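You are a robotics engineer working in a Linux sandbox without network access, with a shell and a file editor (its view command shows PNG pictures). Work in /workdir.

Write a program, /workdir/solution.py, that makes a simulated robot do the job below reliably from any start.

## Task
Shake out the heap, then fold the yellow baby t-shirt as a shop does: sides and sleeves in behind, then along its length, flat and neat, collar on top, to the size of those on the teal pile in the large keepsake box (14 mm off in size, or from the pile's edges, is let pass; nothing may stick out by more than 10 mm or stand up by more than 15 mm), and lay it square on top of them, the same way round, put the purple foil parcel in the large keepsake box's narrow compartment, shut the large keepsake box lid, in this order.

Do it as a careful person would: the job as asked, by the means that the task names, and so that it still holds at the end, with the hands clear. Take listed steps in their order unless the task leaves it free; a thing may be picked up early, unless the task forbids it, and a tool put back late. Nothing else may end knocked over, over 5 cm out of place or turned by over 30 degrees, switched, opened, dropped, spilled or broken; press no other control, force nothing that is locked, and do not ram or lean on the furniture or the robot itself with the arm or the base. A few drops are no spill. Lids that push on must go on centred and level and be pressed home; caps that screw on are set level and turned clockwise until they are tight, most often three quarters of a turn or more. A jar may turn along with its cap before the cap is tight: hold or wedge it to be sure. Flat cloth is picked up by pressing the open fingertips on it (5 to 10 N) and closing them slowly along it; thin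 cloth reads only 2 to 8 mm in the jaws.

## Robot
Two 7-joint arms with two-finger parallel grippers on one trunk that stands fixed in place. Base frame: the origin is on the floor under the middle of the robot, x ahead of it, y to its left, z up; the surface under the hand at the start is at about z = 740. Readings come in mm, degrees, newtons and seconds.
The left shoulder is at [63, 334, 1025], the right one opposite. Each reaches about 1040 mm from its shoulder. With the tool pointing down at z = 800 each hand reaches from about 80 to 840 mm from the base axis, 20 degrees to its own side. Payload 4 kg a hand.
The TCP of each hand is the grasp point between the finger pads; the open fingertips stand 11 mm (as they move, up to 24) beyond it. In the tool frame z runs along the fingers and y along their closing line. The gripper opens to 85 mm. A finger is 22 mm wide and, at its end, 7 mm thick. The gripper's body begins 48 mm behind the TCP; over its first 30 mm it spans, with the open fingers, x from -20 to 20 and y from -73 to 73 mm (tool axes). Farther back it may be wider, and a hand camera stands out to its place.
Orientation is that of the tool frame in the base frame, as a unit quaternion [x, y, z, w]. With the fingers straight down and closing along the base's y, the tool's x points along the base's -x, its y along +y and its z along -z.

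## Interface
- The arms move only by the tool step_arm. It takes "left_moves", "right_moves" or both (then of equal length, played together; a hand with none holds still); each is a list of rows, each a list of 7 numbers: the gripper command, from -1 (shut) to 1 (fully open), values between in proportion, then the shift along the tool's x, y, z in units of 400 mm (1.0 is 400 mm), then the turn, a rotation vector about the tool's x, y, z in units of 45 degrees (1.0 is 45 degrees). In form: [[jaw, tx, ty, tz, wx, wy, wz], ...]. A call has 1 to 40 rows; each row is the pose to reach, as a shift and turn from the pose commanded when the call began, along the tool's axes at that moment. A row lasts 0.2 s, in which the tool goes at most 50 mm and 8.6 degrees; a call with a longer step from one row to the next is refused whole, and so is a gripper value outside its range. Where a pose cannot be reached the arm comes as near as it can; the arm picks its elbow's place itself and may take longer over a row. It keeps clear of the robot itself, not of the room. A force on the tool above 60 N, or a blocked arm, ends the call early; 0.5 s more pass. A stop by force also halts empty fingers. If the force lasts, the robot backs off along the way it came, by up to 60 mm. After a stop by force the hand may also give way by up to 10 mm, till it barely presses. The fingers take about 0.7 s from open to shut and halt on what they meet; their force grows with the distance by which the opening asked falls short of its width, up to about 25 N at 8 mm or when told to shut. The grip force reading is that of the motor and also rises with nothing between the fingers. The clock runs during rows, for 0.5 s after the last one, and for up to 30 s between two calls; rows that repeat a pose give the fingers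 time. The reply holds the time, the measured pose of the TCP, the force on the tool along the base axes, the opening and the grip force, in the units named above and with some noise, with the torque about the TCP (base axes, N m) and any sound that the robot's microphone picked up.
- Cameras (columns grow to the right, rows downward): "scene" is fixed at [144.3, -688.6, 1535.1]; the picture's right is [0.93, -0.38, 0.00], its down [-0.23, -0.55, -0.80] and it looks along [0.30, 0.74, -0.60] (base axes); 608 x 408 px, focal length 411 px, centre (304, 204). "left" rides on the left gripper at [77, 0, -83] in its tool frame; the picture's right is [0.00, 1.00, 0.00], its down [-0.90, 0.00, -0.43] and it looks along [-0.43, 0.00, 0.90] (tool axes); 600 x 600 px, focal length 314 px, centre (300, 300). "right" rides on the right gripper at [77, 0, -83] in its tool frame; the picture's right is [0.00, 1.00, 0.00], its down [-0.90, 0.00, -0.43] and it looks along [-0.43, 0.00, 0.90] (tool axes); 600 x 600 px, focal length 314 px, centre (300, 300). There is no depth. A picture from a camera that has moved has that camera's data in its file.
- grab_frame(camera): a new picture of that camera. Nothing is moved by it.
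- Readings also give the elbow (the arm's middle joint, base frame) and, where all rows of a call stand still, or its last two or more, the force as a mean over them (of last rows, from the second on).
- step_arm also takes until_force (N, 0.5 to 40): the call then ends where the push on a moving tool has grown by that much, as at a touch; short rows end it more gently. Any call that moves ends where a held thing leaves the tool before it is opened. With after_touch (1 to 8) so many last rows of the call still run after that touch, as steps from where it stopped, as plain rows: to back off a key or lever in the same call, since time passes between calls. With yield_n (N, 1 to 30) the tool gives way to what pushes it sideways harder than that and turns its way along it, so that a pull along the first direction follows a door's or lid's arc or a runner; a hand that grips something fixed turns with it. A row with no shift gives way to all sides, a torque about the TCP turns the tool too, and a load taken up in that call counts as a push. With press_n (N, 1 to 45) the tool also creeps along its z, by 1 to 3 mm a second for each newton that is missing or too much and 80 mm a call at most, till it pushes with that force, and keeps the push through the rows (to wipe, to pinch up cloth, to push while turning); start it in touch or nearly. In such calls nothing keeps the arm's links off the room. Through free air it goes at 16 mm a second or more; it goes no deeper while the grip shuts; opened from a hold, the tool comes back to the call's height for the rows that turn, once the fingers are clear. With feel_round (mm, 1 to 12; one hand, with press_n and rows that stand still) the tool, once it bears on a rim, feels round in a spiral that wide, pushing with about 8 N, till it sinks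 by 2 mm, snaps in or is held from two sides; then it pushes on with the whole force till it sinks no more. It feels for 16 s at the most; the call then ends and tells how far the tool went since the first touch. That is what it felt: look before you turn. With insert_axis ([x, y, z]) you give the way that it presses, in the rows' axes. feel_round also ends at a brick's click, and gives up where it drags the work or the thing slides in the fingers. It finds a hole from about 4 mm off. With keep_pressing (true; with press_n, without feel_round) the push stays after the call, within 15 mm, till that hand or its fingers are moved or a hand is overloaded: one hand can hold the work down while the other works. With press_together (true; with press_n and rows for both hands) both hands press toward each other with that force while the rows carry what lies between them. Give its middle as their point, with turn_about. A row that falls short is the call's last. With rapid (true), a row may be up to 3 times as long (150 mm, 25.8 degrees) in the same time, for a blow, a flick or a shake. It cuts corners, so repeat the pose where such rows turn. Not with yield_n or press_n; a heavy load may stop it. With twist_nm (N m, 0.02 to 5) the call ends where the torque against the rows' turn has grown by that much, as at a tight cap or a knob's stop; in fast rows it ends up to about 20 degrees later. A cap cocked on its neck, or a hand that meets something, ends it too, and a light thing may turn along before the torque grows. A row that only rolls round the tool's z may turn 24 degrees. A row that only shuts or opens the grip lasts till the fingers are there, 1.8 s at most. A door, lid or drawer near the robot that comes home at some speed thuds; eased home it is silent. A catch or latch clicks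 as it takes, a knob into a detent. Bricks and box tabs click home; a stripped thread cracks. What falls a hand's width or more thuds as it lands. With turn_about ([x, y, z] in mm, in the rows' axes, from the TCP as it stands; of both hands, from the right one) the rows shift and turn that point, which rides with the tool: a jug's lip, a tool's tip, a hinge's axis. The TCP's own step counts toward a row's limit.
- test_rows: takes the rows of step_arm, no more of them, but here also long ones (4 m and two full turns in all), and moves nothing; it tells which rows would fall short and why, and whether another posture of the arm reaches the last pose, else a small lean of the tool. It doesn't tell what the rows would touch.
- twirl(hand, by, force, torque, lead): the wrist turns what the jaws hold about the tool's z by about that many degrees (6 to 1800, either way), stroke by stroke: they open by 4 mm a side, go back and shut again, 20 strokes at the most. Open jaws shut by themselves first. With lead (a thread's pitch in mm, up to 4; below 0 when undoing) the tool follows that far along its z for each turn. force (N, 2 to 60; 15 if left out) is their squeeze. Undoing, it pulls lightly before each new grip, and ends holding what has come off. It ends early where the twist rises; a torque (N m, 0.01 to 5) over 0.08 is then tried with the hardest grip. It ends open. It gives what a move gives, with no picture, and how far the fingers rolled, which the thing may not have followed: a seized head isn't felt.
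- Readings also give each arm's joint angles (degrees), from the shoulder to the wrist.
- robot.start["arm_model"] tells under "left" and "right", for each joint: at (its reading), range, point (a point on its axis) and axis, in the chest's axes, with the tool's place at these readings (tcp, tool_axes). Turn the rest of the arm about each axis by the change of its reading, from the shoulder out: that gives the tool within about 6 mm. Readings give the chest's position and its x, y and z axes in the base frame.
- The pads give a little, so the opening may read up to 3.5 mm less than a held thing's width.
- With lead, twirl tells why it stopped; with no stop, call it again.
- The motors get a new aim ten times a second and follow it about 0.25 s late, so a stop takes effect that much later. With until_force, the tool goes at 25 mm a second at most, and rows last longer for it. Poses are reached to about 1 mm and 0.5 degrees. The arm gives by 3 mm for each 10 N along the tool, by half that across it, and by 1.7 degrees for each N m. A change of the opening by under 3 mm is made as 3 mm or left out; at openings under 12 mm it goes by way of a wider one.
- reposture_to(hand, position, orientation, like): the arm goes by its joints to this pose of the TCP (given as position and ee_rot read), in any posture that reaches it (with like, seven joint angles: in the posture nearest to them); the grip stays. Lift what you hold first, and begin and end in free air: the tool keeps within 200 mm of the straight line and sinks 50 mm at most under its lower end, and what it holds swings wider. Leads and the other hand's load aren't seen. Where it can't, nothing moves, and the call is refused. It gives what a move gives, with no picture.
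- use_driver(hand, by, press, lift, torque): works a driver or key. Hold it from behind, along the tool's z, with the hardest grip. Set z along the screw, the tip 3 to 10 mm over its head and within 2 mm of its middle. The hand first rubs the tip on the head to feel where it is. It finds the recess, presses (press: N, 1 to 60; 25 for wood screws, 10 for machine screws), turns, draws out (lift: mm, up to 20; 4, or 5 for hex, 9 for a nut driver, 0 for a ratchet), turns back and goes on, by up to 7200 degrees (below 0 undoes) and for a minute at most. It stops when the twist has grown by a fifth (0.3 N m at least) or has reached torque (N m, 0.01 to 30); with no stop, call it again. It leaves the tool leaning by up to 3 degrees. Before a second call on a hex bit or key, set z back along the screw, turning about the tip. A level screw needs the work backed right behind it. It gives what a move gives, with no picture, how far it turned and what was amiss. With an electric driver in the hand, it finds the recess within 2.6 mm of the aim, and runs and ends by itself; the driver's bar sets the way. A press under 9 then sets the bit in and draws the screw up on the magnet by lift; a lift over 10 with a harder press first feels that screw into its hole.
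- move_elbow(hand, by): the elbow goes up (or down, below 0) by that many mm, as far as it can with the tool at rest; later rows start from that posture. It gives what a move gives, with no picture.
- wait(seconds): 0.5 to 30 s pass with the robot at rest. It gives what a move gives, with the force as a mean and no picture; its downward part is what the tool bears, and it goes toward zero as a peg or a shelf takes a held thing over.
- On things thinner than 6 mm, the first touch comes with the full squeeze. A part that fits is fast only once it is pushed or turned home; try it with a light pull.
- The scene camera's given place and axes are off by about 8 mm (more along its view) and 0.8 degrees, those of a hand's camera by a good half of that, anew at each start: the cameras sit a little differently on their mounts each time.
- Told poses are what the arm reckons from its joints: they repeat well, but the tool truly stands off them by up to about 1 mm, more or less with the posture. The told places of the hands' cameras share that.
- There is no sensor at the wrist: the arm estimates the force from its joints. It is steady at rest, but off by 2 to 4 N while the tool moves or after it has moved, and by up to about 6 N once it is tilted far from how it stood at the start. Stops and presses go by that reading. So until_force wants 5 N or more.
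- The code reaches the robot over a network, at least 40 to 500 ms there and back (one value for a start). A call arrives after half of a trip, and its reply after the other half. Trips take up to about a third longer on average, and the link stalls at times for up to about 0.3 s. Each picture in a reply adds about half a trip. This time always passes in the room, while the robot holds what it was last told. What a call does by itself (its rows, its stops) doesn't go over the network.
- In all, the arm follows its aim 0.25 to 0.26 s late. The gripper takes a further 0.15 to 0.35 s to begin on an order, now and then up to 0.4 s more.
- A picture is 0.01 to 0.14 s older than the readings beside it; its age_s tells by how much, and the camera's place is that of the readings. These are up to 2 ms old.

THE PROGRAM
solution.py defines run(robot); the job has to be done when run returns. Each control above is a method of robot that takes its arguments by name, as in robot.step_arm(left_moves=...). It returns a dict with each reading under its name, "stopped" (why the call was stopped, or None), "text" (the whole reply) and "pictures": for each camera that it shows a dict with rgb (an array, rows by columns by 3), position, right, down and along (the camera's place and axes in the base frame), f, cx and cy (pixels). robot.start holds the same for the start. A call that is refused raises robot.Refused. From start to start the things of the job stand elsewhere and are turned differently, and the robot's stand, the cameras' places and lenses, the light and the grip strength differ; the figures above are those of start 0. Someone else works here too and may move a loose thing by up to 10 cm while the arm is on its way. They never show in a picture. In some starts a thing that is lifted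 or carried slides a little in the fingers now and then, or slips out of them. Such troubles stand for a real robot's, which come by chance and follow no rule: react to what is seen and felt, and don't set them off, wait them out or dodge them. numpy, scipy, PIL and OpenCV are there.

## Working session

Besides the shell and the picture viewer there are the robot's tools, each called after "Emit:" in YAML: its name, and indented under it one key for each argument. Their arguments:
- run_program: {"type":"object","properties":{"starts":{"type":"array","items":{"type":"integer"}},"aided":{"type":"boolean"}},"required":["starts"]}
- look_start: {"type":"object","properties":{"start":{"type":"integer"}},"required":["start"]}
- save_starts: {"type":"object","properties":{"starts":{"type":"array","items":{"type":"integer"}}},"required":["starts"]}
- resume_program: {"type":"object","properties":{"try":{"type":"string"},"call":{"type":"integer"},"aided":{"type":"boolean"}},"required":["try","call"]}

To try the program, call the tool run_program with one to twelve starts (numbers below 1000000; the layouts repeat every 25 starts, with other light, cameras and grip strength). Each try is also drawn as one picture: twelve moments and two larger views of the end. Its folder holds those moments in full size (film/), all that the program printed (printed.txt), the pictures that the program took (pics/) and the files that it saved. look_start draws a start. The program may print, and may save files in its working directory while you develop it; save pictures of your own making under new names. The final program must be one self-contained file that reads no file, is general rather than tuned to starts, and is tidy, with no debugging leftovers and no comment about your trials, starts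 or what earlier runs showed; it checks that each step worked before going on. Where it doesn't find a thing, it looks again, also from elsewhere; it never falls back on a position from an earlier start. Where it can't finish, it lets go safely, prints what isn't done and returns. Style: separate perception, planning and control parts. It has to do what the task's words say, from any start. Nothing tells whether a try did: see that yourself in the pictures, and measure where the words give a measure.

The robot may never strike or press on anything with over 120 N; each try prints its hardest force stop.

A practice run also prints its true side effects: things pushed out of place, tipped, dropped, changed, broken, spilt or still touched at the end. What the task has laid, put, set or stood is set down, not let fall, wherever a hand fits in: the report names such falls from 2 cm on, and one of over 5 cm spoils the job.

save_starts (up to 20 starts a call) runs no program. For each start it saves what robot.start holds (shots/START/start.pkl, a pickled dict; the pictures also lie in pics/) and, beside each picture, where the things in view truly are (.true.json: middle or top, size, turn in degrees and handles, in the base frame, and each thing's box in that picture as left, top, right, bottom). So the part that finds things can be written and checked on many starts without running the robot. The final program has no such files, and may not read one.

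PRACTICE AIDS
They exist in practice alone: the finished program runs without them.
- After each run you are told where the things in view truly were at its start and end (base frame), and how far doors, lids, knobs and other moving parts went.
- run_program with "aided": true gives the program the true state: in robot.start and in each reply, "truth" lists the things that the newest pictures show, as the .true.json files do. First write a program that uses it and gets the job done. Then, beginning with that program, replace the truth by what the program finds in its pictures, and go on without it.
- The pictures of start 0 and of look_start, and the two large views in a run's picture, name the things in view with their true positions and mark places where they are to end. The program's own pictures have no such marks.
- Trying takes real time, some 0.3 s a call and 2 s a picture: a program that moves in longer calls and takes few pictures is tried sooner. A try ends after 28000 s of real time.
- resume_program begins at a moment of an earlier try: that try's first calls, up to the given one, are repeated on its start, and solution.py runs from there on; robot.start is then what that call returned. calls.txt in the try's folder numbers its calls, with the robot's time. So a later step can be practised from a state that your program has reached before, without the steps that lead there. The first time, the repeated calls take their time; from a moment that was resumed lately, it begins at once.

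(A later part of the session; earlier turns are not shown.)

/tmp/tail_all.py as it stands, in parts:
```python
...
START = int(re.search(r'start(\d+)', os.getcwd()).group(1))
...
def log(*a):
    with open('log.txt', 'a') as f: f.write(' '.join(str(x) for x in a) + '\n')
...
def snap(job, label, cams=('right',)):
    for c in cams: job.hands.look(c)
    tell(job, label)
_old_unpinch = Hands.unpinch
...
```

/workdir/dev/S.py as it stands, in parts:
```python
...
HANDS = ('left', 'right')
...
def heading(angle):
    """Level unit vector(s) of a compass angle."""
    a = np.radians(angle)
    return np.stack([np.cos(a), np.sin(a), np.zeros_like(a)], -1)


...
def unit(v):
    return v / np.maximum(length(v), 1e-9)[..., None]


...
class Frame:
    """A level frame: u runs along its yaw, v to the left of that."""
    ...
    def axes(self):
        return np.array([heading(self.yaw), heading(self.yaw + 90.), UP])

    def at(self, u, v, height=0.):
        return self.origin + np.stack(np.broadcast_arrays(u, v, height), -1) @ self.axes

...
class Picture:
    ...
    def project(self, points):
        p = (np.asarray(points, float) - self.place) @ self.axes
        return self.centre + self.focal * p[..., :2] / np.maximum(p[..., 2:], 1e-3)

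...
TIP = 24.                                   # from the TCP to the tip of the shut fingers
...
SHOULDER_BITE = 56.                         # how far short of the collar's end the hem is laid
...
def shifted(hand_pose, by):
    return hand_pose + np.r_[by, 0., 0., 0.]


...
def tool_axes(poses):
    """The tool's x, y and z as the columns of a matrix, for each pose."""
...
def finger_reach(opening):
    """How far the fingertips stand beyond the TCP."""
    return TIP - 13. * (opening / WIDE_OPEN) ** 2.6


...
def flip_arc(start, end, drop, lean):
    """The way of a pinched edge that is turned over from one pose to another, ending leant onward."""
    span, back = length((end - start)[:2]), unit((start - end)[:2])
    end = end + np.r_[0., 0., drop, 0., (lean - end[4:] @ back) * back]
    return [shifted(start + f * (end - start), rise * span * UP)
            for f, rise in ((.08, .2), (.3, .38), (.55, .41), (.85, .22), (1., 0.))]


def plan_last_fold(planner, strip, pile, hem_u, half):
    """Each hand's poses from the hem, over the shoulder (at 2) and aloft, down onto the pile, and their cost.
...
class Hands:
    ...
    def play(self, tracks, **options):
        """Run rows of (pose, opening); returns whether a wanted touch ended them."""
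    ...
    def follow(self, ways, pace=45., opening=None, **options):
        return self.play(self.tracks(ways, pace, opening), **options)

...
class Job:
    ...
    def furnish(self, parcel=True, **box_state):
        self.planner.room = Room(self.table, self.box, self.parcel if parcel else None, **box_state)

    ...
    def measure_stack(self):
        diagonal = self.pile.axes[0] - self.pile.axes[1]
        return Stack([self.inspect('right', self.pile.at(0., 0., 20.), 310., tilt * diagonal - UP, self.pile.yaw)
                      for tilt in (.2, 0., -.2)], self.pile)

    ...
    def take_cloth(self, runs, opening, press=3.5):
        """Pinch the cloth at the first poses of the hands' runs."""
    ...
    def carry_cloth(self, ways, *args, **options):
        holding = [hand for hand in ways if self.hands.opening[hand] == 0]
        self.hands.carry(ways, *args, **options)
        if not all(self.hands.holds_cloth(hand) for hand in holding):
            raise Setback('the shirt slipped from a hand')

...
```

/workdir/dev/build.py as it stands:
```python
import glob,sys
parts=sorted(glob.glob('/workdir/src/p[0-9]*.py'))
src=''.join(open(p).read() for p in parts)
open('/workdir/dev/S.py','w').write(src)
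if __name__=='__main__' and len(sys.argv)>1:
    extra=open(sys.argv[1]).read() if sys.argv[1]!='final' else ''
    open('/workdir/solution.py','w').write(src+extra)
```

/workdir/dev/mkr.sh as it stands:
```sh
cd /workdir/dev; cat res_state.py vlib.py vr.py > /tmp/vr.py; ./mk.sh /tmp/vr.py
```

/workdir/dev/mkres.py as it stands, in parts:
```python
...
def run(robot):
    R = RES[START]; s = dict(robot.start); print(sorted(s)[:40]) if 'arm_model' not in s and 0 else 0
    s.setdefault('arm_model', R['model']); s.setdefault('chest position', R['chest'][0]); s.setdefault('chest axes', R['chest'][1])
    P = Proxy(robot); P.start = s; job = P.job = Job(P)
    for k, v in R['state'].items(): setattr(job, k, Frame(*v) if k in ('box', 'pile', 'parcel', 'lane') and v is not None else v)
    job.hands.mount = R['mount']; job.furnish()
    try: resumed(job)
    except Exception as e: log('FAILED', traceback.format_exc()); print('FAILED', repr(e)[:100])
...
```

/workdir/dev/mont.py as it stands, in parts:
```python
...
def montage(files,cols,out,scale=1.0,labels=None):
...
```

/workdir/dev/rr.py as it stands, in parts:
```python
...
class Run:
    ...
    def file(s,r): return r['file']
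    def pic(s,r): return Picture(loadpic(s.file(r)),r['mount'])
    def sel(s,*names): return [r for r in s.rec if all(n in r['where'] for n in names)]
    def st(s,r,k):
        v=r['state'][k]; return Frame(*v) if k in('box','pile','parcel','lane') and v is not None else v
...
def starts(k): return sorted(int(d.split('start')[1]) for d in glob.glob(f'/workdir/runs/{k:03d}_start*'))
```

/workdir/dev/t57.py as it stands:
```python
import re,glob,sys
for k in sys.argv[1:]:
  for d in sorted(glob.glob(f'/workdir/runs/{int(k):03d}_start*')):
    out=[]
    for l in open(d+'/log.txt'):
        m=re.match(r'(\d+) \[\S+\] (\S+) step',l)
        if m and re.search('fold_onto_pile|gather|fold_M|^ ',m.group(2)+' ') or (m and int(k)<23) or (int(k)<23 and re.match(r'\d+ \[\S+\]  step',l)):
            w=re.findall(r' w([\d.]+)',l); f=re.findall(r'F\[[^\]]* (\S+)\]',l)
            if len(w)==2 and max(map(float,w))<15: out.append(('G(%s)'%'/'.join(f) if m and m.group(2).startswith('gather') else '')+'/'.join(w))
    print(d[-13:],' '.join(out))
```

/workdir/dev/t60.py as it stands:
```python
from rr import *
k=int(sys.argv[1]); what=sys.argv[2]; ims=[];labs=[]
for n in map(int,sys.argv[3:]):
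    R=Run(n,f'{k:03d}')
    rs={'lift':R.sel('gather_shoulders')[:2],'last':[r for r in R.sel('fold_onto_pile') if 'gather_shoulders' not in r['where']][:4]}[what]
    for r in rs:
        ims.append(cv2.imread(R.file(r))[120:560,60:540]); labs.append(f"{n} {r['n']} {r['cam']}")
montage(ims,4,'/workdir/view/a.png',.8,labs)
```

View /workdir/view/a.png

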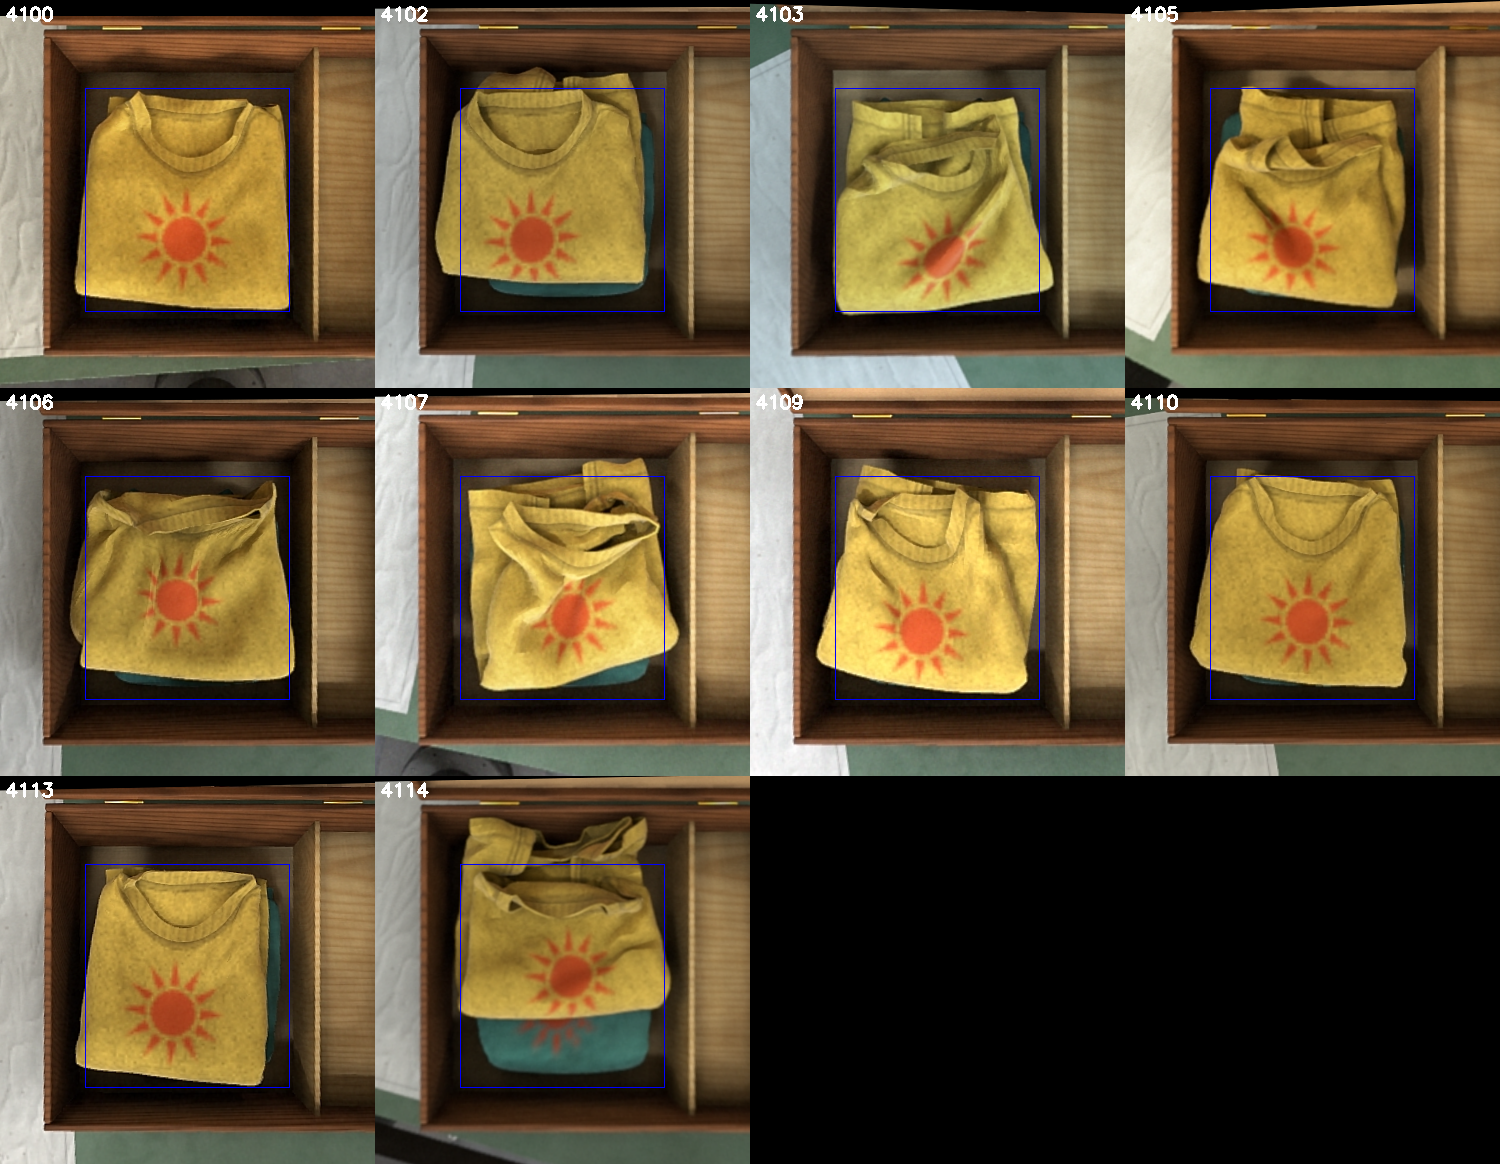

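```bash
cd /workdir/dev; python3 t57.py 27; for s in 4100 4102 4103 4105 4106 4107 4108 4109 4110 4113 4114; do echo == $s; grep -h "plan_last_fold" ../runs/027_start$s/log.txt | cut -c1-330 | sed 's/.*half/half/; s/strip \[[^]]*\]//' ; grep -h "gather_shoulders<fold_onto_pile<stack_shirt step" ../runs/027_start$s/log.txt | head -1 | sed 's/el[0-9]* q\[[^]]*\]//g' | cut -c1-260; done
```

```text
027_start4100 5.7/4.6 2.7/4.2 G(18.3/7.8)6.8/6.8 6.5/6.5 6.5/6.5 6.5/6.5
027_start4101 
027_start4102 1.9/4.8 1.9/2.9 G(21.3/9.2)6.7/4.8 3.6/4.3 3.6/4.3 3.6/4.3
027_start4103 5.2/4.4 3.0/2.2 G(21.5/11.2)6.7/7.0 3.3/6.7 3.0/6.3 3.0/6.3
027_start4105 4.3/4.7 3.1/2.8 G(21.7/13.6)5.6/7.1 3.1/5.6 3.1/5.6 3.7/5.6 3.7/5.6 3.7/5.6 3.7/5.3 3.7/5.3
027_start4106 6.4/1.9 1.9/1.9 G(12.8/10.7)6.4/5.8 3.5/4.8 3.5/4.8 3.5/4.8
027_start4107 6.8/4.6 2.7/2.7 G(18.1/8.5)4.9/8.0 4.9/7.6 4.9/7.2 4.6/7.2
027_start4108 4.8/6.8 4.0/3.2 G(14.8/21.7)6.0/7.2 3.2/4.8 3.2/4.8 G(12.2/22.5)3.2/6.0 2.8/5.2 2.8/5.2 2.4/5.2 2.4/5.2
027_start4109 5.3/4.1 2.9/3.6 G(17.6/9.4)7.2/6.5 6.0/4.1 6.0/4.1 6.0/5.3 6.0/5.3 6.0/5.3
027_start4110 5.2/2.4 4.0/1.9 G(17.5/9.3)7.9/6.0 7.2/5.5 6.8/5.5 6.8/5.5
027_start4113 6.4/3.6 2.4/2.0 G(13.5)7.2/7.2 6.4/6.0 6.4/6.0 6.4/6.0
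027_start4114 5.6/6.9 2.8/2.8 G(18.7/20.2)7.6/6.9 4.3/4.1 4.3/4.1 G(20.5/20.5)6.4/7.1 5.6/6.9 5.6/6.9 5.6/6.9
== 4100
half', 52.0, 'strip', [405.5, 388.7, 739.2], -5.1, {'left': [[84.8, -0.2, -2.6], [84.7, 6.6, -5.0], [84.3, 21.6, -12.3]], 'right': [[51.2, 27.0, 33.6], [78.2, 13.5, 30.3], [86.5, 19.1, 17.4]]})
121 [300|1669] gather_shoulders<fold_onto_pile<stack_shirt step 22 l[465.6 435.1 745.5  85.    7.4  -4.7] F[-4.8 -1.3 18.3] w6.8  g14.2 r[453.1 336.9 752.1  78.4  13.6  31.2] F[-2.9  3.1  7.8] w6.8  g16.6 
== 4102
half', 46.0, 'strip', [407.9, 183.8, 739.9], 5.4, {'left': [[95.4, -0.3, 3.3], [95.4, 6.4, 6.3], [95.3, 24.8, 3.8]], 'right': [[-109.1, 11.0, 31.8], [-89.0, 6.8, 14.0], [-84.7, 24.0, 11.3]]})
115 [332|1748] gather_shoulders<fold_onto_pile<stack_shirt step 21 l[458.7 234.8 748.5  95.2   6.9   5.5] F[-6.3  3.  21.3] w6.7  g10.6 r[466.1 145.6 748.6 -88.8   6.5  15.2] F[-5.7 -4.7  9.2] w4.8  g10.1 
== 4103
half', 48.0, 'strip', [367.6, 238.5, 739.9], 11.9, {'left': [[102.0, -0.2, 1.0], [102.0, 6.5, 3.3], [63.6, 23.7, -8.3]], 'right': [[-102.9, 8.5, 37.2], [-82.4, 4.5, 19.0], [-116.5, 24.1, -1.6]]})
119 [314|1709] gather_shoulders<fold_onto_pile<stack_shirt step 21 l[411.  295.6 746.  102.1   6.8   3.1] F[-7.4 -3.2 21.5] w6.7  g4.9 r[432.8 204.7 748.5 -82.4   5.1  19.3] F[-3.6 -2.2 11.2] w7.0  g7.6 
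== 4105
half', 47.0, 'strip', [355.1, 200.4, 739.6], 3.2, {'left': [[91.2, 0.3, -13.7], [89.7, 6.9, -22.0], [114.8, 28.2, -11.0]], 'right': [[46.2, 12.3, 12.8], [85.1, 8.1, 12.4], [117.3, 16.3, 21.8]]})
106 [293|1583] gather_shoulders<fold_onto_pile<stack_shirt step 22 l[406.6 248.  748.   89.8   7.1 -22.2] F[-7.4  0.1 21.7] w5.6  g5.9 r[410.  159.1 747.   85.5   8.   13. ] F[-7.1 -1.5 13.6] w7.1  g11.8 
== 4106
half', 46.0, 'strip', [415.1, 134.2, 740.1], 2.0, {'left': [[92.0, 0.0, -0.7], [92.0, 7.0, -1.2], [90.6, 25.2, -2.7]], 'right': [[-102.3, 6.1, 27.9], [-90.5, 7.1, 11.0], [-89.5, 25.0, 4.8]]})
113 [322|1686] gather_shoulders<fold_onto_pile<stack_shirt step 21 l[468.3 180.8 744.   91.7   7.2  -1.2] F[-5.3  1.2 12.8] w6.4  g4.1 r[471.4  92.3 746.8 -90.2   7.4  11.4] F[-3.   0.4 10.7] w5.8  g14.7 
== 4107
half', 49.0, 'strip', [460.5, 181.0, 740.6], 3.1, {'left': [[101.9, 3.2, -15.3], [94.4, 8.0, -12.7], [101.1, 27.7, -10.7]], 'right': [[41.0, 24.8, 21.5], [84.0, 9.1, 19.5], [101.9, 20.6, 22.1]]})
116 [322|1741] gather_shoulders<fold_onto_pile<stack_shirt step 22 l[514.4 232.1 748.8  94.5   8.5 -12.8] F[-6.   0.3 18.1] w4.9  g6.1 r[517.4 138.6 748.   84.3   9.1  19.9] F[-4.  -1.7  8.5] w8.0  g28.0 
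== 4108
half', 47.0, 'strip', [296.1, -87.0, 739.9], 8.9, {'left': [[97.9, 1.0, -7.4], [97.0, 8.3, -10.4], [95.2, 20.6, -14.6]], 'right': [[-81.1, 0.2, -1.0], [-81.1, 7.4, -2.2], [-75.8, 23.0, 4.3]]})
107 [324|1769] gather_shoulders<fold_onto_pile<stack_shirt step 21 l[343.6 -34.5 746.5  96.9   8.5 -10.7] F[-4.3 -1.5 14.8] w6.0  g4.1 r[ 356.8 -123.7  744.9  -81.2    7.5   -2. ] F[-6.3 -0.2 21.7] w7.2  g8.4 
== 4109
half', 46.0, 'strip', [457.0, 194.7, 739.6], -1.0, {'left': [[101.5, 3.1, -15.2], [91.3, 7.1, -5.4], [83.3, 24.8, -3.4]], 'right': [[-117.9, 16.6, 31.4], [-96.1, 9.0, 18.4], [-98.5, 25.9, 4.1]]})
106 [289|1663] gather_shoulders<fold_onto_pile<stack_shirt step 22 l[515.2 238.6 747.6  91.5   7.7  -5.4] F[-3.6 -2.1 17.6] w7.2  g20.6 r[510.  152.  748.5 -95.8   9.4  19. ] F[-1.5  0.6  9.4] w6.5  g9.3 
== 4110
half', 51.0, 'strip', [343.6, 310.5, 739.8], 1.2, {'left': [[91.2, -0.0, 0.1], [91.2, 7.0, 0.3], [80.9, 25.0, -1.8]], 'right': [[-102.5, 7.6, 34.1], [-91.4, 7.4, 18.1], [-99.5, 25.9, 3.5]]})
114 [307|1642] gather_shoulders<fold_onto_pile<stack_shirt step 21 l[396.7 362.  745.6  91.5   7.3   0.4] F[-7.3 -1.5 17.5] w7.9  g5.7 r[399.2 264.3 748.9 -91.5   7.6  18.6] F[-1.8  2.7  9.3] w6.0  g19.8 
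== 4113
half', 47.0, 'strip', [389.7, 184.5, 740.1], -7.2, {'left': [[82.8, 0.1, 0.6], [82.8, 7.1, 0.2], [87.8, 25.0, -2.2]], 'right': [[-103.7, 5.1, 20.7], [-98.3, 8.1, 6.8], [-92.0, 23.7, 4.6]]})
105 [264|1502] gather_shoulders<fold_onto_pile<stack_shirt step 21 l[453.4 222.4 746.8  82.7   8.   -0.2] F[-3.6 -0.8 18. ] w7.2  g21.2 r[438.  133.8 747.6 -97.8   8.5   7.9] F[-4.  -0.2 13.5] w7.2  g8.3 
== 4114
half', 46.0, 'strip', [251.9, -2.5, 739.7], 9.1, {'left': [[-81.7, 2.9, -20.0], [-82.0, 8.4, -9.2], [-75.6, 28.2, -9.6]], 'right': [[-79.9, -2.5, 13.8], [-79.6, 2.5, 25.2], [-72.4, 17.5, 24.9]]})
121 [306|1615] gather_shoulders<fold_onto_pile<stack_shirt step 21 l[298.7  49.9 745.9 -82.    8.6  -9.5] F[-6.   0.  18.7] w7.6  g6.1 r[311.4 -39.4 748.7 -79.1   2.5  25.5] F[-6.7  1.  20.2] w6.9  g3.9 
```

```bash
cd /workdir/dev; python3 t60.py 27 lift 4100 4113 4106 4114 4103 4105
```

```text
(no output)
```

View /workdir/view/a.png

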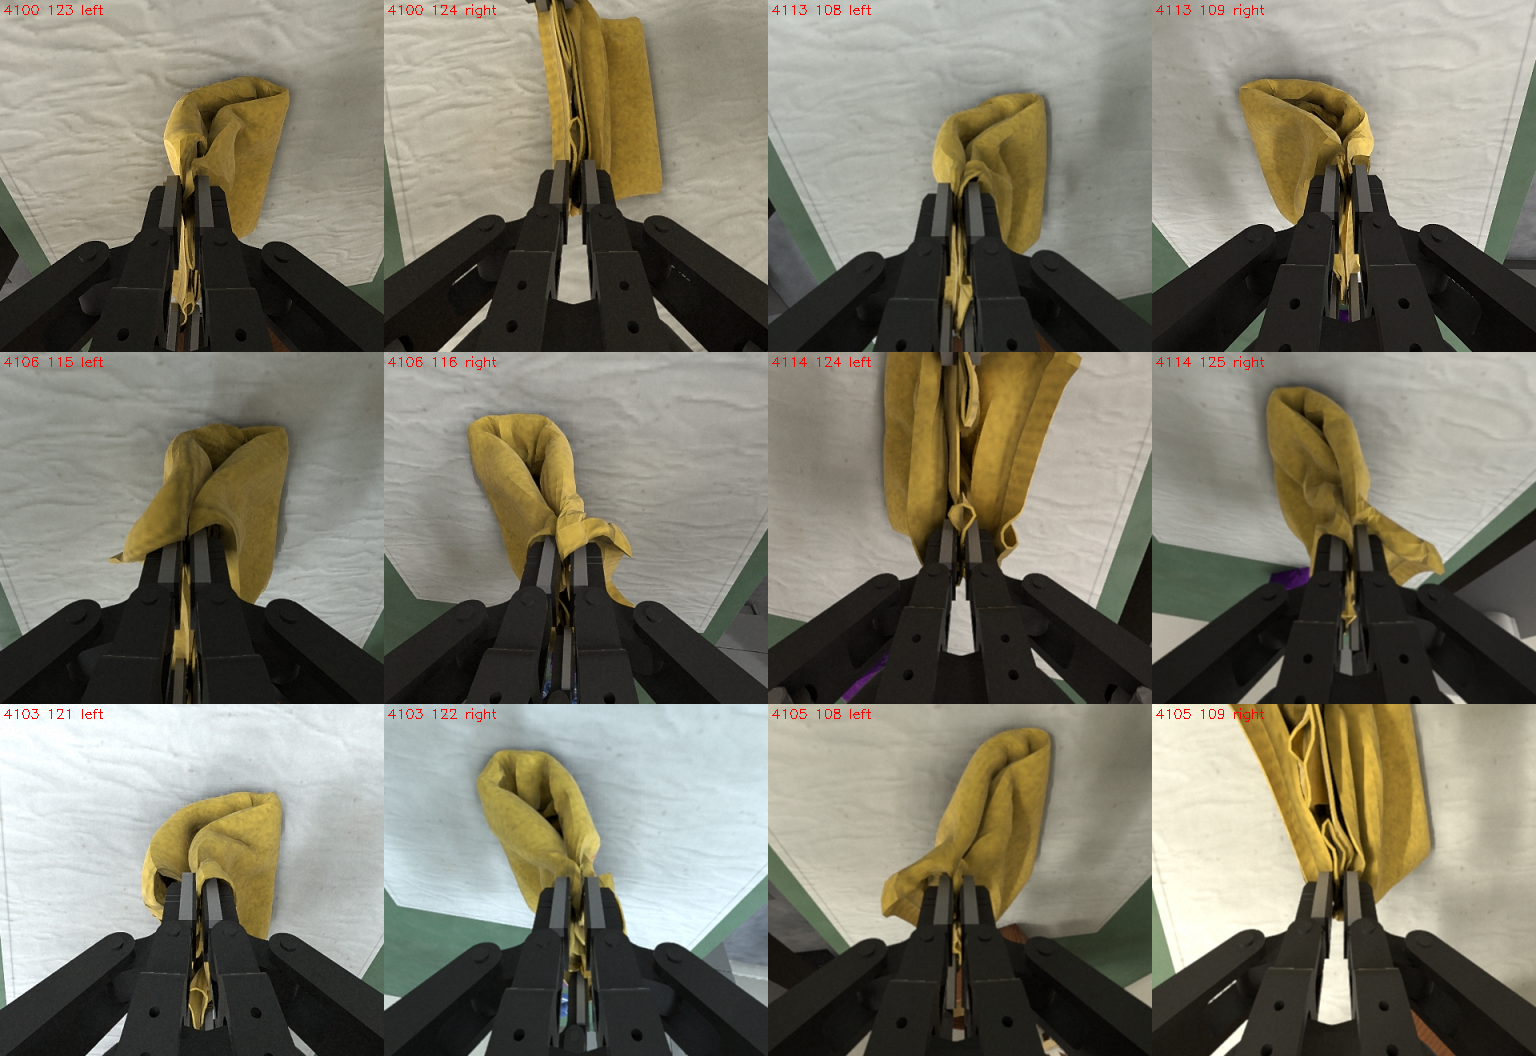

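```bash
cd /workdir; ls runs/013*/ runs/022*/; ls -lt dev | head -70; ls runs | grep -E '^0(1[3-9]|2[0-2])'
```

```text
runs/013_start3033/:
calls.txt
film
film.png
log.txt
pics
printed.txt
rec.pkl
solution.py

runs/022_start3033/:
calls.txt
film
film.png
log.txt
pics
printed.txt
rec.pkl
solution.py
total 584
-rw-r--r-- 1 agent agent 101337 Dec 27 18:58 S.py
-rw-r--r-- 1 agent agent    447 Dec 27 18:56 t61.py
-rw-r--r-- 1 agent agent    427 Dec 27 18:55 t60.py
-rw-r--r-- 1 agent agent    348 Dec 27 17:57 v.py
-rw-r--r-- 1 agent agent   2880 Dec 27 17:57 logs.py
-rw-r--r-- 1 agent agent   1749 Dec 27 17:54 e32.py
-rw-r--r-- 1 agent agent    526 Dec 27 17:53 e31.py
-rw-r--r-- 1 agent agent   8161 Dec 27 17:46 dry.py
-rw-r--r-- 1 agent agent  18031 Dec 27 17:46 e30.py
drwxr-xr-x 2 agent agent   4096 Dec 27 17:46 src_023
-rw-r--r-- 1 agent agent    679 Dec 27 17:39 t59.py
-rw-r--r-- 1 agent agent    291 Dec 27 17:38 t58.py
-rw-r--r-- 1 agent agent    614 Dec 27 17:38 t57.py
-rw-r--r-- 1 agent agent    875 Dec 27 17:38 t56.py
-rw-r--r-- 1 agent agent    850 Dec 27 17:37 lg.py
-rw-r--r-- 1 agent agent    396 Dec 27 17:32 vr.py
-rw-r--r-- 1 agent agent   1040 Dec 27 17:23 vlib.py
-rw-r--r-- 1 agent agent    374 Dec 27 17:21 t55.py
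-rw-r--r-- 1 agent agent   7676 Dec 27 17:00 res_state.py
-rw-r--r-- 1 agent agent   3334 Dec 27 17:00 tail.py
-rw-r--r-- 1 agent agent    297 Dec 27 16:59 t54.py
-rw-r--r-- 1 agent agent    694 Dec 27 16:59 t53.py
-rw-r--r-- 1 agent agent    839 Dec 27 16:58 t52.py
-rw-r--r-- 1 agent agent    281 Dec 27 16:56 t51.py
-rw-r--r-- 1 agent agent    818 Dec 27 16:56 t50.py
-rw-r--r-- 1 agent agent    609 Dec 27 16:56 ev.py
-rwxr-xr-x 1 agent agent    170 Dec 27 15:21 mk.sh
-rw-r--r-- 1 agent agent   2832 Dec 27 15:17 e15.py
-rw-r--r-- 1 agent agent    812 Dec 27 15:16 t48.py
-rw-r--r-- 1 agent agent   3518 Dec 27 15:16 e14.py
-rw-r--r-- 1 agent agent    347 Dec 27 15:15 t47.py
-rw-r--r-- 1 agent agent   1265 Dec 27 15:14 t46.py
-rw-r--r-- 1 agent agent   2585 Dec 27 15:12 e13.py
-rw-r--r-- 1 agent agent   3485 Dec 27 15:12 e12.py
-rw-r--r-- 1 agent agent   1144 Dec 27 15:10 t45.py
-rw-r--r-- 1 agent agent    454 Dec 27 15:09 t44.py
-rw-r--r-- 1 agent agent   1073 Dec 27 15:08 t43.py
-rw-r--r-- 1 agent agent   6300 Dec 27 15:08 e11.py
-rw-r--r-- 1 agent agent    506 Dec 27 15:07 t42.py
-rw-r--r-- 1 agent agent    783 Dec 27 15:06 t41.py
-rw-r--r-- 1 agent agent   2882 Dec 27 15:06 e10.py
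-rw-r--r-- 1 agent agent    443 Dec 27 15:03 t40.py
-rw-r--r-- 1 agent agent    893 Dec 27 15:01 t37.py
-rw-r--r-- 1 agent agent    653 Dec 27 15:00 t36.py
-rw-r--r-- 1 agent agent    479 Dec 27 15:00 t35.py
-rw-r--r-- 1 agent agent   2408 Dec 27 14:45 t34.py
-rw-r--r-- 1 agent agent    588 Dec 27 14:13 t33.py
-rw-r--r-- 1 agent agent   1239 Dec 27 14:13 rr.py
-rw-r--r-- 1 agent agent    652 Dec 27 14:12 t32.py
-rw-r--r-- 1 agent agent   1592 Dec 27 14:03 relief.py
-rw-r--r-- 1 agent agent   1446 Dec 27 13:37 t31.py
-rwxr-xr-x 1 agent agent     81 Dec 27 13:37 mkr.sh
-rw-r--r-- 1 agent agent   1608 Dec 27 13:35 t30.py
-rw-r--r-- 1 agent agent   1405 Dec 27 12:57 mkres.py
-rw-r--r-- 1 agent agent    694 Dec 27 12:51 t29.py
-rw-r--r-- 1 agent agent    526 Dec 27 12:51 t28.py
-rw-r--r-- 1 agent agent    453 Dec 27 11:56 e6.py
-rw-r--r-- 1 agent agent   2744 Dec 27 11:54 e5.py
-rw-r--r-- 1 agent agent    383 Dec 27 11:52 dryv.py
-rw-r--r-- 1 agent agent  10948 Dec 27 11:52 e4.py
-rw-r--r-- 1 agent agent    758 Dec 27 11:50 t27.py
-rw-r--r-- 1 agent agent    649 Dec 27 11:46 t26.py
-rw-r--r-- 1 agent agent   3188 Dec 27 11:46 e3.py
-rw-r--r-- 1 agent agent    631 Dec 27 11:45 t25.py
-rw-r--r-- 1 agent agent   8638 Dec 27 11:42 e2.py
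-rw-r--r-- 1 agent agent    719 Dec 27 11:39 t24.py
-rw-r--r-- 1 agent agent    452 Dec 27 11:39 e1.py
-rw-r--r-- 1 agent agent    734 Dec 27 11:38 t21.py
-rw-r--r-- 1 agent agent    751 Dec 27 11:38 ed.py
013_start3033
014_start3135
015_start3033
016_start3033
017_start3033
018_start3033
019_start3033
020_start3033
021_start3033
022_start3033
```

```bash
cd /workdir/runs; for d in 013* 014* 015* 016* 017* 018* 019* 02[012]*; do echo "=== $d"; awk '/^def resumed/{f=1} f' $d/solution.py | cut -c1-200 | head -14; done | head -150
```

```text
=== 013_start3033
def resumed(job):
    fp = job.shirt_outline(); frame = strip_frame(fp, Frame(job.lane.at(55., 0.), job.lane.yaw))
    job.fold_in_half(frame, fp); job.lay_on_pile(frame); stereo(job, 'right', job.pile.at(0., 0., 20.), job.pile.yaw)
=== 014_start3135
def resumed(job):
    fp = job.shirt_outline(); frame = strip_frame(fp, Frame(job.lane.at(55., 0.), job.lane.yaw))
    job.fold_in_half(frame, fp); job.lay_on_pile(frame); stereo(job, 'right', job.pile.at(0., 0., 20.), job.pile.yaw)
=== 015_start3033
def resumed(job):
    fp = job.shirt_outline(); frame = strip_frame(fp, Frame(job.lane.at(55., 0.), job.lane.yaw))
    up('half', sum=388., v=50.)
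    job.fold_in_half(frame, fp); job.measure_box(); pile_F(job, frame)
=== 016_start3033
def resumed(job):
    job.measure_box()
    fp = job.shirt_outline(); frame = strip_frame(fp, Frame(job.lane.at(55., 0.), job.lane.yaw), (60., 150.))
    pile_O(job, frame)
=== 017_start3033
def resumed(job):
    fp = job.shirt_outline(); frame = strip_frame(fp, Frame(job.lane.at(55., 0.), job.lane.yaw))
    up('half', sum=402., v=50.)
    job.fold_in_half(frame, fp); job.measure_box()
    pile_O(job, frame, inset=43., opening=40., anchor=True, height=4., lean0=5., release=(24., 38., 0.), snap=False,
           steps=((-140., 235., 5.), (-88., 170., 5.), (-70., 125., 10.), (-15., 80., 20.), (32., 38., 25.), (42., 18., 25.)))
    stereo(job, 'right', job.pile.at(0., 0., 20.), job.pile.yaw)
=== 018_start3033
def resumed(job):
    P = job.pile
    pat(job, P, [(-52., 32.), (-52., -32.)]); stereo(job, 'right', P.at(0., 0., 20.), P.yaw)
    pat(job, P, [(-64., 20.), (-64., -20.), (-20., 30.), (-20., -30.), (70., 0.)], 30.); stereo(job, 'right', P.at(0., 0., 20.), P.yaw)
=== 019_start3033
def resumed(job):
    fp = job.shirt_outline(); frame = strip_frame(fp, Frame(job.lane.at(55., 0.), job.lane.yaw))
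    for s in (-1, 1): stroke(job, frame, [(155., s * 86., 36.), (155., s * 70., 8.), (155., s * 42., 6.)])
    lane_stereo(job, frame, 160.)
    pats(job, frame, [(70., 30.), (70., -30.), (105., 0.), (135., 25.), (135., -25.)])
    lane_stereo(job, frame, 160.)
    fp = job.shirt_outline(); frame = strip_frame(fp, frame)
    up('half', sum=420., v=48., lean1=25., drop=20., release=(22., 32., 0.))
    job.fold_in_half(frame, fp); job.measure_box()
    pile_O(job, frame, inset=58., opening=54., anchor=True, height=4., lean0=4., release=(24., 50., 0.), snap=False,
           steps=((-140., 225., 5.), (-92., 155., 5.), (-78., 112., 10.), (-28., 72., 20.), (18., 36., 25.), (28., 18., 25.)))
    stereo(job, 'right', job.pile.at(0., 0., 20.), job.pile.yaw)
=== 020_start3033
def resumed(job):
    fp = job.shirt_outline(); frame = strip_frame(fp, Frame(job.lane.at(55., 0.), job.lane.yaw))
    up('half', sum=397., v=48., lean1=25., drop=18., release=(22., 32., 0.))
    job.fold_in_half(frame, fp); job.measure_box()
    pile_O(job, frame, inset=42., opening=39., anchor=True, height=4., lean0=5., release=(24., 38., 0.), snap=True,
           steps=((-150., 225., 5.), (-135., 178., 5.), (-55., 132., 12.), (8., 76., 20.), (40., 34., 25.), (48., 17., 25.)))
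    stereo(job, 'right', job.pile.at(0., 0., 20.), job.pile.yaw)
=== 021_start3033
def resumed(job):
    fp = job.shirt_outline(); frame = strip_frame(fp, Frame(job.lane.at(55., 0.), job.lane.yaw))
    fold_M(job, frame, fp)
    stereo(job, 'right', job.pile.at(0., 0., 20.), job.pile.yaw)
=== 022_start3033
def resumed(job):
    fp = job.shirt_outline(); frame = strip_frame(fp, Frame(job.lane.at(55., 0.), job.lane.yaw))
    fold_M(job, frame, fp, press=3., lean0=7., reach=40.)
    stereo(job, 'right', job.pile.at(0., 0., 20.), job.pile.yaw)
```

```bash
cd /workdir/dev; awk '$1>=104 && $1<=128 || /#/ && f {print} $1==104{f=1} $1==128{exit}' ../runs/027_start4106/log.txt | sed 's/el[0-9]* q\[[^]]*\]//g' | cut -c1-300; sed -n 108,116p ../runs/027_start4106/calls.txt | cut -c1-150; cat rr.py
```

```text
104 [291|1435] send<inspect<shirt_outline step 8 l[ 459.3  149.3 1110.7    0.    16.1   -0.1] F[ 0.3  1.  -2.9] w84.8  g0.1 r[ 399.5 -230.5 1160.5  -19.7    8.     0.1] F[-0.4  1.2  0.8] w85.1  g0.0 
105 [291|1436] inspect<shirt_outline<neaten_strip PIC left
106 [293|1439] send<inspect<shirt_outline step 3 l[ 565.8  148.6 1128.    -0.2    0.1   -0.2] F[-1.7  2.1 -0.4] w84.8  g0.1 r[ 399.3 -230.5 1160.6  -19.7    8.2    0.1] F[-0.2  0.   0.4] w85.1  g0.1 
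107 [293|1440] inspect<shirt_outline<neaten_strip PIC left
   # pile_moved False
   # pile_moved False
   # neaten_strip [[76.0, 78.0, 75.0, 75.0, 70.0, 64.0, 74.0, 74.0, 74.0, 72.0, 70.0], [74.0, 74.0, 73.0, 74.0, 76.0, 74.0, 76.0, 76.0, 71.0, 68.0, 64.0]]
108 [297|1443] send<inspect<box_view step 4 l[ 402.   229.5 1160.2   20.     7.8   -0. ] F[ 0.1  2.2 -0.7] w84.8  g0.0 r[ 534.1 -280.5 1108.3    0.8    8.1    0.1] F[-0.3  0.   1. ] w85.1  g0.0 
109 [297|1445] inspect<box_view<measure_box PIC right
   # measure_box done
   # plan_last_fold ('cost', 3.1, {'left': 331.7, 'right': 334.3}, 'half', 46.0, 'strip', [415.1, 134.2, 740.1], 2.0, {'left': [[92.0, 0.0, -0.7], [92.0, 7.0, -1.2], [90.6, 25.2, -2.7]], 'right': [[-102.3, 6.1, 27.9], [-90.5, 7.1, 11.0], [-89.5, 25.0, 4.8]]})
110 [304|1453] take_cloth<fold_onto_pile<stack_shirt step 16 l[744.8 192.1 800.   91.9   0.   -0.6] F[ 0.   0.6 -0.7] w34.6  g0.3 r[ 750.5  100.9  802.5 -102.1    6.2   27.9] F[ 2.5  1.6 -0.7] w34.6  g0.1 
111 [312|1537] take_cloth<fold_onto_pile<stack_shirt step 9 l[745.8 190.  743.9  91.8  -0.1  -0.8] F[-3.6  1.4  9.1] w6.4  g3.8 r[ 751.1  102.2  748.9 -102.4    6.4   28.1] F[-0.4  2.3  3.6] w1.9  g20.8 
112 [317|1596] carry_cloth<fold_onto_pile<stack_shirt step 16 l[470.  181.3 767.5  91.9  -0.2  -1.4] F[0.3 3.1 0.2] w1.9  g21.0 r[472.3  90.3 768.5 -90.3  -0.4  10.8] F[0.4 1.6 1. ] w1.9  g20.7 
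113 [322|1686] gather_shoulders<fold_onto_pile<stack_shirt step 21 l[468.3 180.8 744.   91.7   7.2  -1.2] F[-5.3  1.2 12.8] w6.4  g4.1 r[471.4  92.3 746.8 -90.2   7.4  11.4] F[-3.   0.4 10.7] w5.8  g14.7 
114 [324|1721] carry_cloth<gather_shoulders<fold_onto_pile step 5 l[532.  184.9 834.2  91.9   6.6  -1.3] F[-0.7  1.3  0. ] w3.5  g20.7 r[534.8  92.7 835.6 -90.2   7.2  11.2] F[ 0.5  1.1 -0.4] w4.8  g14.3 
115 [324|1727] gather_shoulders<fold_onto_pile<stack_shirt PIC left
116 [324|1733] gather_shoulders<fold_onto_pile<stack_shirt PIC right
   # nearest_cloth (78.0, 46.0)
   # nearest_cloth (74.0, -46.0)
117 [326|1753] carry_cloth<fold_onto_pile<stack_shirt move 0 l[531.9 184.4 834.6  91.9   6.8  -1.4] F[ 0.   1.1 -1.7] w3.5  g20.9 
118 [331|1817] carry_cloth<fold_onto_pile<stack_shirt step 22 l[ 451.5 -204.4 1008.2   90.8    5.9   -2.5] F[0.7 0.4 0.5] w3.5  g21.1 r[ 452.  -296.4 1009.5  -90.2    5.1    6.9] F[2.2 0.  0.5] w4.8  g14.2 
119 [331|1821] fold_onto_pile<stack_shirt PIC left
   # pile_moved False
120 [331|1827] fold_onto_pile<stack_shirt PIC right
   # pile_moved False
121 [335|1866] carry_cloth<fold_onto_pile<stack_shirt step 11 l[ 641.6 -202.   802.2   90.7   25.    -3. ] F[-1.7  2.   1.5] w3.5  g20.5 r[ 642.6 -293.2  802.2  -89.6   25.     4.7] F[1.3 0.  1.9] w4.8  g14.0 
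122 [335|1872] fold_onto_pile<stack_shirt PIC left
123 [335|1878] fold_onto_pile<stack_shirt PIC right
   # T laid corners [[-64, -84, 15], [47, -71, 3], [42, 79, 12], [-61, 81, 15]] own [[49, 8, 25], [47, -21, 26], [-7, 21, 12], [7, -15, 6]] neck [12, -8, 23] top 39 teal [[3, -1], [8, 0]]
124 [340|1931] fold_onto_pile<stack_shirt step 18 l[ 677.9 -201.   894.7   90.6   24.9   -2.7] F[-1.   1.8 -2.1] w24.0  g0.1 r[ 678.3 -293.2  895.9  -89.3   25.2    5.1] F[-1.3  1.2 -1.8] w23.7  g0.0 
125 [340|1936] fold_onto_pile<stack_shirt PIC right
   # T released corners [[-60, 82, 13], [-66, -83, 11], [85, -65, 21], [82, 68, 5]] own [[68, 6, 8], [71, -19, 11], [-5, 21, 13], [8, -14, 7]] neck [49, -11, 30] top 54 teal [[3, -1], [8, 0]]
   # fold_onto_pile done
126 [344|1941] send<inspect<measure_stack step 13 l[ 400.2  230.  1159.8   19.9    8.2   -0.3] F[ 0.6  1.7 -1.1] w85.1  g0.0 r[ 514.1 -222.2  986.3    0.8   16.3   -7.9] F[ 0.9  0.2 -3.5] w84.8  g0.1 
127 [344|1943] inspect<measure_stack<_ms PIC right
128 [346|1945] send<inspect<measure_stack step 2 l[ 401.   229.9 1159.4   20.     8.1   -0.1] F[-0.9  2.7 -0.6] w85.1  g0.0 r[ 539.6 -248.   996.9    1.1    7.8    0.1] F[2.3 1.1 1.4] w84.8  g0.1 
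108 296.7 s step_arm
109 297.0 s grab_frame
110 303.8 s step_arm
111 311.8 s step_arm
112 316.6 s step_arm
113 321.7 s step_arm
114 323.7 s step_arm
115 324.0 s grab_frame
116 324.5 s grab_frame
import sys,glob,pickle,numpy as np,cv2,os
sys.path.insert(0,'/workdir/dev')
import build
from S import *
from geo import loadpic
from mont import montage
from show import topview
np.set_printoptions(precision=1,suppress=True,linewidth=220)
SH='yellow baby t-shirt'
class Run:
    def __init__(s,n,k='*'):
        s.n=n; s.dir=sorted(glob.glob(f'/workdir/runs/{k}_start{n}'))[-1]; s.rec=pickle.load(open(s.dir+'/rec.pkl','rb'))
        fs=sorted((f for f in glob.glob(s.dir+'/pics/*.png') if '/000_' not in f and 'scene' not in f),key=lambda f:int(os.path.basename(f).split('_')[0]))
        fs=fs[1:] if len(fs)==len(s.rec)+1 else fs
        for r,f in zip(s.rec,fs): r['file']=f
    def file(s,r): return r['file']
    def pic(s,r): return Picture(loadpic(s.file(r)),r['mount'])
    def sel(s,*names): return [r for r in s.rec if all(n in r['where'] for n in names)]
    def st(s,r,k):
        v=r['state'][k]; return Frame(*v) if k in('box','pile','parcel','lane') and v is not None else v
    def fp(s,r):
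        p=s.pic(r); a=(s.st(r,'bounds'),s.st(r,'box')); m=locate_shirt([p],s.st(r,'table'),*a); return Footprint([p],m,*a)
def starts(k): return sorted(int(d.split('start')[1]) for d in glob.glob(f'/workdir/runs/{k:03d}_start*'))
```

```bash
cd /workdir/dev; python3 mkres.py 027_start4106:110 027_start4114:118; awk '$1>=115 && $1<=122' ../runs/027_start4114/log.txt | sed 's/el[0-9]* q\[[^]]*\]//g' | cut -c1-200; grep -h plan_last ../runs/027_start4114/log.txt | cut -c1-170
cat > vlib.py <<'EOF'
STRIPS = {4106: ([415.1, 134.2, 740.1], 2.0, 331.7, 334.3)}
def stack(job, label):
    try: job.measure_stack()
    except Setback: pass
def straddle(goal, onward, width, tilt, height):
    closing = tool_axes(goal)[:, 1] * [1., 1., 0.]
    p = goal + np.r_[0., 0., 0., 0., tilt * unit(closing * np.sign(closing @ onward))[:2]]
    x, y, z = tool_axes(p).T
    y = y * np.sign(y @ onward)
    far = z * (finger_reach(width) - TIP) + y * width / 2
    lowest = far[2] - y[2] * (width + 7.) - 11. * abs(x[2])
    return shifted(p, np.r_[-far[:2], height - lowest])
def strokes(job, goals, onward, rows):
    job.hands.play({h: [(straddle(g, onward, w, t, z), w) for w, t, z in rows] for h, g in goals.items()})
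    r = job.hands.reading; log('   # F', [(np.round(r[h + '_ft_force'], 1).tolist(), np.round(r[h + '_moment'], 2).tolist(), r[h + '_gripper_width']) for h in HANDS])
def tilt_for(w, diff, most): return min(np.degrees(np.arcsin(min(diff / (w + 7.), 1.))), most)
def fold(job, bite=50., start=-6., half=52., hem_in=15., hem_open=42., diff=7., most=20., press=2.5, pics=True, lay=True, step=4., over=7.):
    global SHOULDER_BITE, ONTO_PILE
    H = job.hands; o, yaw, hl, hr = STRIPS[START]; strip = Frame(np.array(o), yaw); fwd = strip.axes[0]
    ONTO_PILE = tuple((u + 56. - bite, z + (56. - bite) * (z > 60), t) for u, z, t in ONTO_PILE); SHOULDER_BITE = bite
    job.furnish(hollow=True)
    runs, cost = plan_last_fold(job.planner, strip, job.pile, dict(left=hl + 7. - hem_in, right=hr + 7. - hem_in), half)
    job.take_cloth(runs, hem_open)
    job.carry_cloth({h: flip_arc(run[0], run[2], 24., 0.) for h, run in runs.items()}, (0., 0., 0., 8., 12., 12.), 32.)
    goals = {h: run[2] - np.r_[0., 0., 0., 0., 7. * heading(run[2][3] - 90. * np.sign(heading(run[2][3] - 90.) @ fwd))[:2]] for h, run in runs.items()}
    W = bite - start; t0 = tilt_for(W, diff, most)
    H.follow({h: [straddle(g, fwd, 0., 0., over + 6.)] for h, g in goals.items()}, 30.)
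    strokes(job, goals, fwd, [(0., 0., over), *[(w, 0., over) for w in np.linspace(14., W, 5)], (W, 0., over), (W, t0 / 2, over / 2), (W, t0, 0.), (W, t0, -press), (W, t0, -press), (W, t0, -press)])
    if pics: snap(job, 'open', HANDS)
    ws = np.arange(W - step, 11., -step); n = len(ws) // 2 + 1
    strokes(job, goals, fwd, [(w, tilt_for(w, diff, most), -press) for w in [*ws[:n], ws[n - 1], ws[n - 1]]])
    if pics: snap(job, 'mid', HANDS)
    strokes(job, goals, fwd, [(w, tilt_for(w, diff, most), -press) for w in [*ws[n:], 0., 0., 0.]])
    job.carry_cloth({h: [shifted(run[2], strip.axes.T @ by) for by in ((15., 0., 45.), (62., 0., 95.))] for h, run in runs.items()}, (0., 0., 0., 8., 12., 12.), 32.)
    snap(job, 'lift', HANDS)
    if lay:
        job.carry_cloth({h: run[3:8] for h, run in runs.items()}, (0., 0., 0., 8., 12., 12.), 32.)
        job.carry_cloth({h: run[8:] for h, run in runs.items()}, (0., 0., 0., 8., 12., 12.), 32.)
        _old_unpinch(H, heading(job.pile.yaw)); job.furnish(); stack(job, 'end')
EOF
cat > vr.py <<'EOF'
def resumed(job):
    fold(job)
EOF
./mkr.sh; cat > t62.py <<'EOF'
from rr import *
# all pictures of a resume: t62.py RUN [cols]
ims=[];labs=[]
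for k in sys.argv[1:]:
  k=int(k)
  for n in starts(k):
    R=Run(n,f'{k:03d}'); ms=R.sel('measure_stack')
    for r in R.rec:
        if 'measure_stack' in r['where']:
            if r is not ms[1]: continue
            p=R.pic(r); pile=R.st(r,'pile')
            u,v=np.meshgrid(np.linspace(150,-140,440),np.linspace(158,-158,480),indexing='ij')
            px=p.project(pile.at(u,v,15.)).astype(np.float32); im=cv2.remap(p.rgb,px[...,0],px[...,1],cv2.INTER_LINEAR).astype(np.uint8)[...,::-1].copy()
            f=lambda u,v:(int((158-v)/316*480),int((150-u)/290*440)); cv2.rectangle(im,f(89,81.5),f(-89,-81.5),(255,0,0),1); ims.append(im)
        else: ims.append(cv2.imread(R.file(r))[120:560,60:540])
        labs.append(f"{k} {n} {r['n']} {r['cam']}")
montage(ims,4,'/workdir/view/a.png',.8,labs)
EOF
```

```text
115 [278|1379] inspect<shirt_outline<neaten_strip PIC left
116 [281|1383] send<inspect<box_view step 5 l[ 398.9  232.3 1159.4   20.1    7.9   -0.1] F[ 0.  -1.6  2.7] w85.3  g0.2 r[ 317.2 -357.5 1106.9   16.     8.2    0.2] F[0.2 3.1 2.2] w85.3  g0.0 
117 [281|1384] inspect<box_view<measure_box PIC right
118 [289|1397] take_cloth<fold_onto_pile<stack_shirt step 19 l[577.1  98.  798.9 -81.5   2.9 -19.9] F[-0.2  1.3  0.1] w33.6  g0.1 r[590.2   5.2 799.2 -80.   -2.6  13.7] F[ 1.2  1.6 -0.7] w34.4  g0.1 
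119 [297|1486] take_cloth<fold_onto_pile<stack_shirt step 9 l[577.1  95.8 746.9 -81.7   3.1 -20.6] F[-1.6  1.2 10.4] w5.6  g4.5 r[590.    6.5 745.6 -79.6  -2.3  14.1] F[-0.9 -0.9 11.4] w6.9  g3.4 
120 [301|1526] carry_cloth<fold_onto_pile<stack_shirt step 15 l[300.4  52.2 767.6 -81.8   1.8 -10.5] F[-1.8 -0.8 -0.4] w2.8  g32.1 r[314.1 -39.3 768.2 -79.5  -3.9  23.8] F[3.7 2.2 1. ] w2.8  g31.7 
121 [306|1615] gather_shoulders<fold_onto_pile<stack_shirt step 21 l[298.7  49.9 745.9 -82.    8.6  -9.5] F[-6.   0.  18.7] w7.6  g6.1 r[311.4 -39.4 748.7 -79.1   2.5  25.5] F[-6.7  1.  20.2] w6.9  g3
122 [309|1691] carry_cloth<gather_shoulders<fold_onto_pile move 0 r[311.7 -39.  748.7 -79.3   2.6  25.8] F[-5.8 -0.5 21.3] w6.9  g4.2 
   # plan_last_fold ('cost', 6.3, {'left': 336.7, 'right': 335.3}, 'half', 46.0, 'strip', [251.9, -2.5, 739.7], 9.1, {'left': [[-81.7, 2.9, -20.0], [-82.0, 8.4, -9.2], [-
built
```

Emit:
resume_program:
  try: "027_start4106"
  call: 110
  aided: true

```text
start 4106: the program ran to its end; ended at 357 s after 25 calls; force stops 0; side effects: none; picture: runs/028_start4106/film.png
truly, at the start (base frame, mm): yellow baby t-shirt middle [479.0, -602.0, 772.0], its own corners (two of the hem, then the upper outer ends) [[464.0, -537.0, 742.0], [464.0, -579.0, 742.0], [405.0, -659.0, 745.0], [578.0, -599.0, 741.0]], the middle of its top edge [494.0, -692.0, 749.0], 25% lying open; purple foil parcel middle [541.0, 458.0, 758.0], turned -4.0 degrees; large keepsake box's narrow compartment top [608.0, -382.0, 782.0], turned -89.0 degrees; large keepsake box lid middle [763.0, -278.0, 942.0], turned to 102.0 degrees (shut 0.0, open 102.0)
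truly, at the end (base frame, mm): yellow baby t-shirt middle [599.0, -243.0, 796.0], its own corners (two of the hem, then the upper outer ends) [[685.0, -230.0, 797.0], [685.0, -257.0, 798.0], [577.0, -229.0, 796.0], [591.0, -263.0, 790.0]], the middle of its top edge [683.0, -247.0, 800.0], 29% lying open; purple foil parcel middle [541.0, 458.0, 758.0], turned -4.0 degrees; large keepsake box's narrow compartment top [608.0, -382.0, 782.0], turned -89.0 degrees; large keepsake box lid middle [763.0, -278.0, 942.0], turned to 102.0 degrees (shut 0.0, open 102.0); folded teal t-shirt middle [604.0, -249.0, 774.0], turned -89.0 degrees; large keepsake box middle [607.0, -280.0, 782.0], turned -89.0 degrees; folded teal t-shirt middle [609.0, -248.0, 754.0], turned -90.0 degrees
truly, parts that move: large keepsake box lid turns from 0 (shut) to 102 (open) degrees: 102 at the start, 102 to 102 on the way, 102 at the end
```

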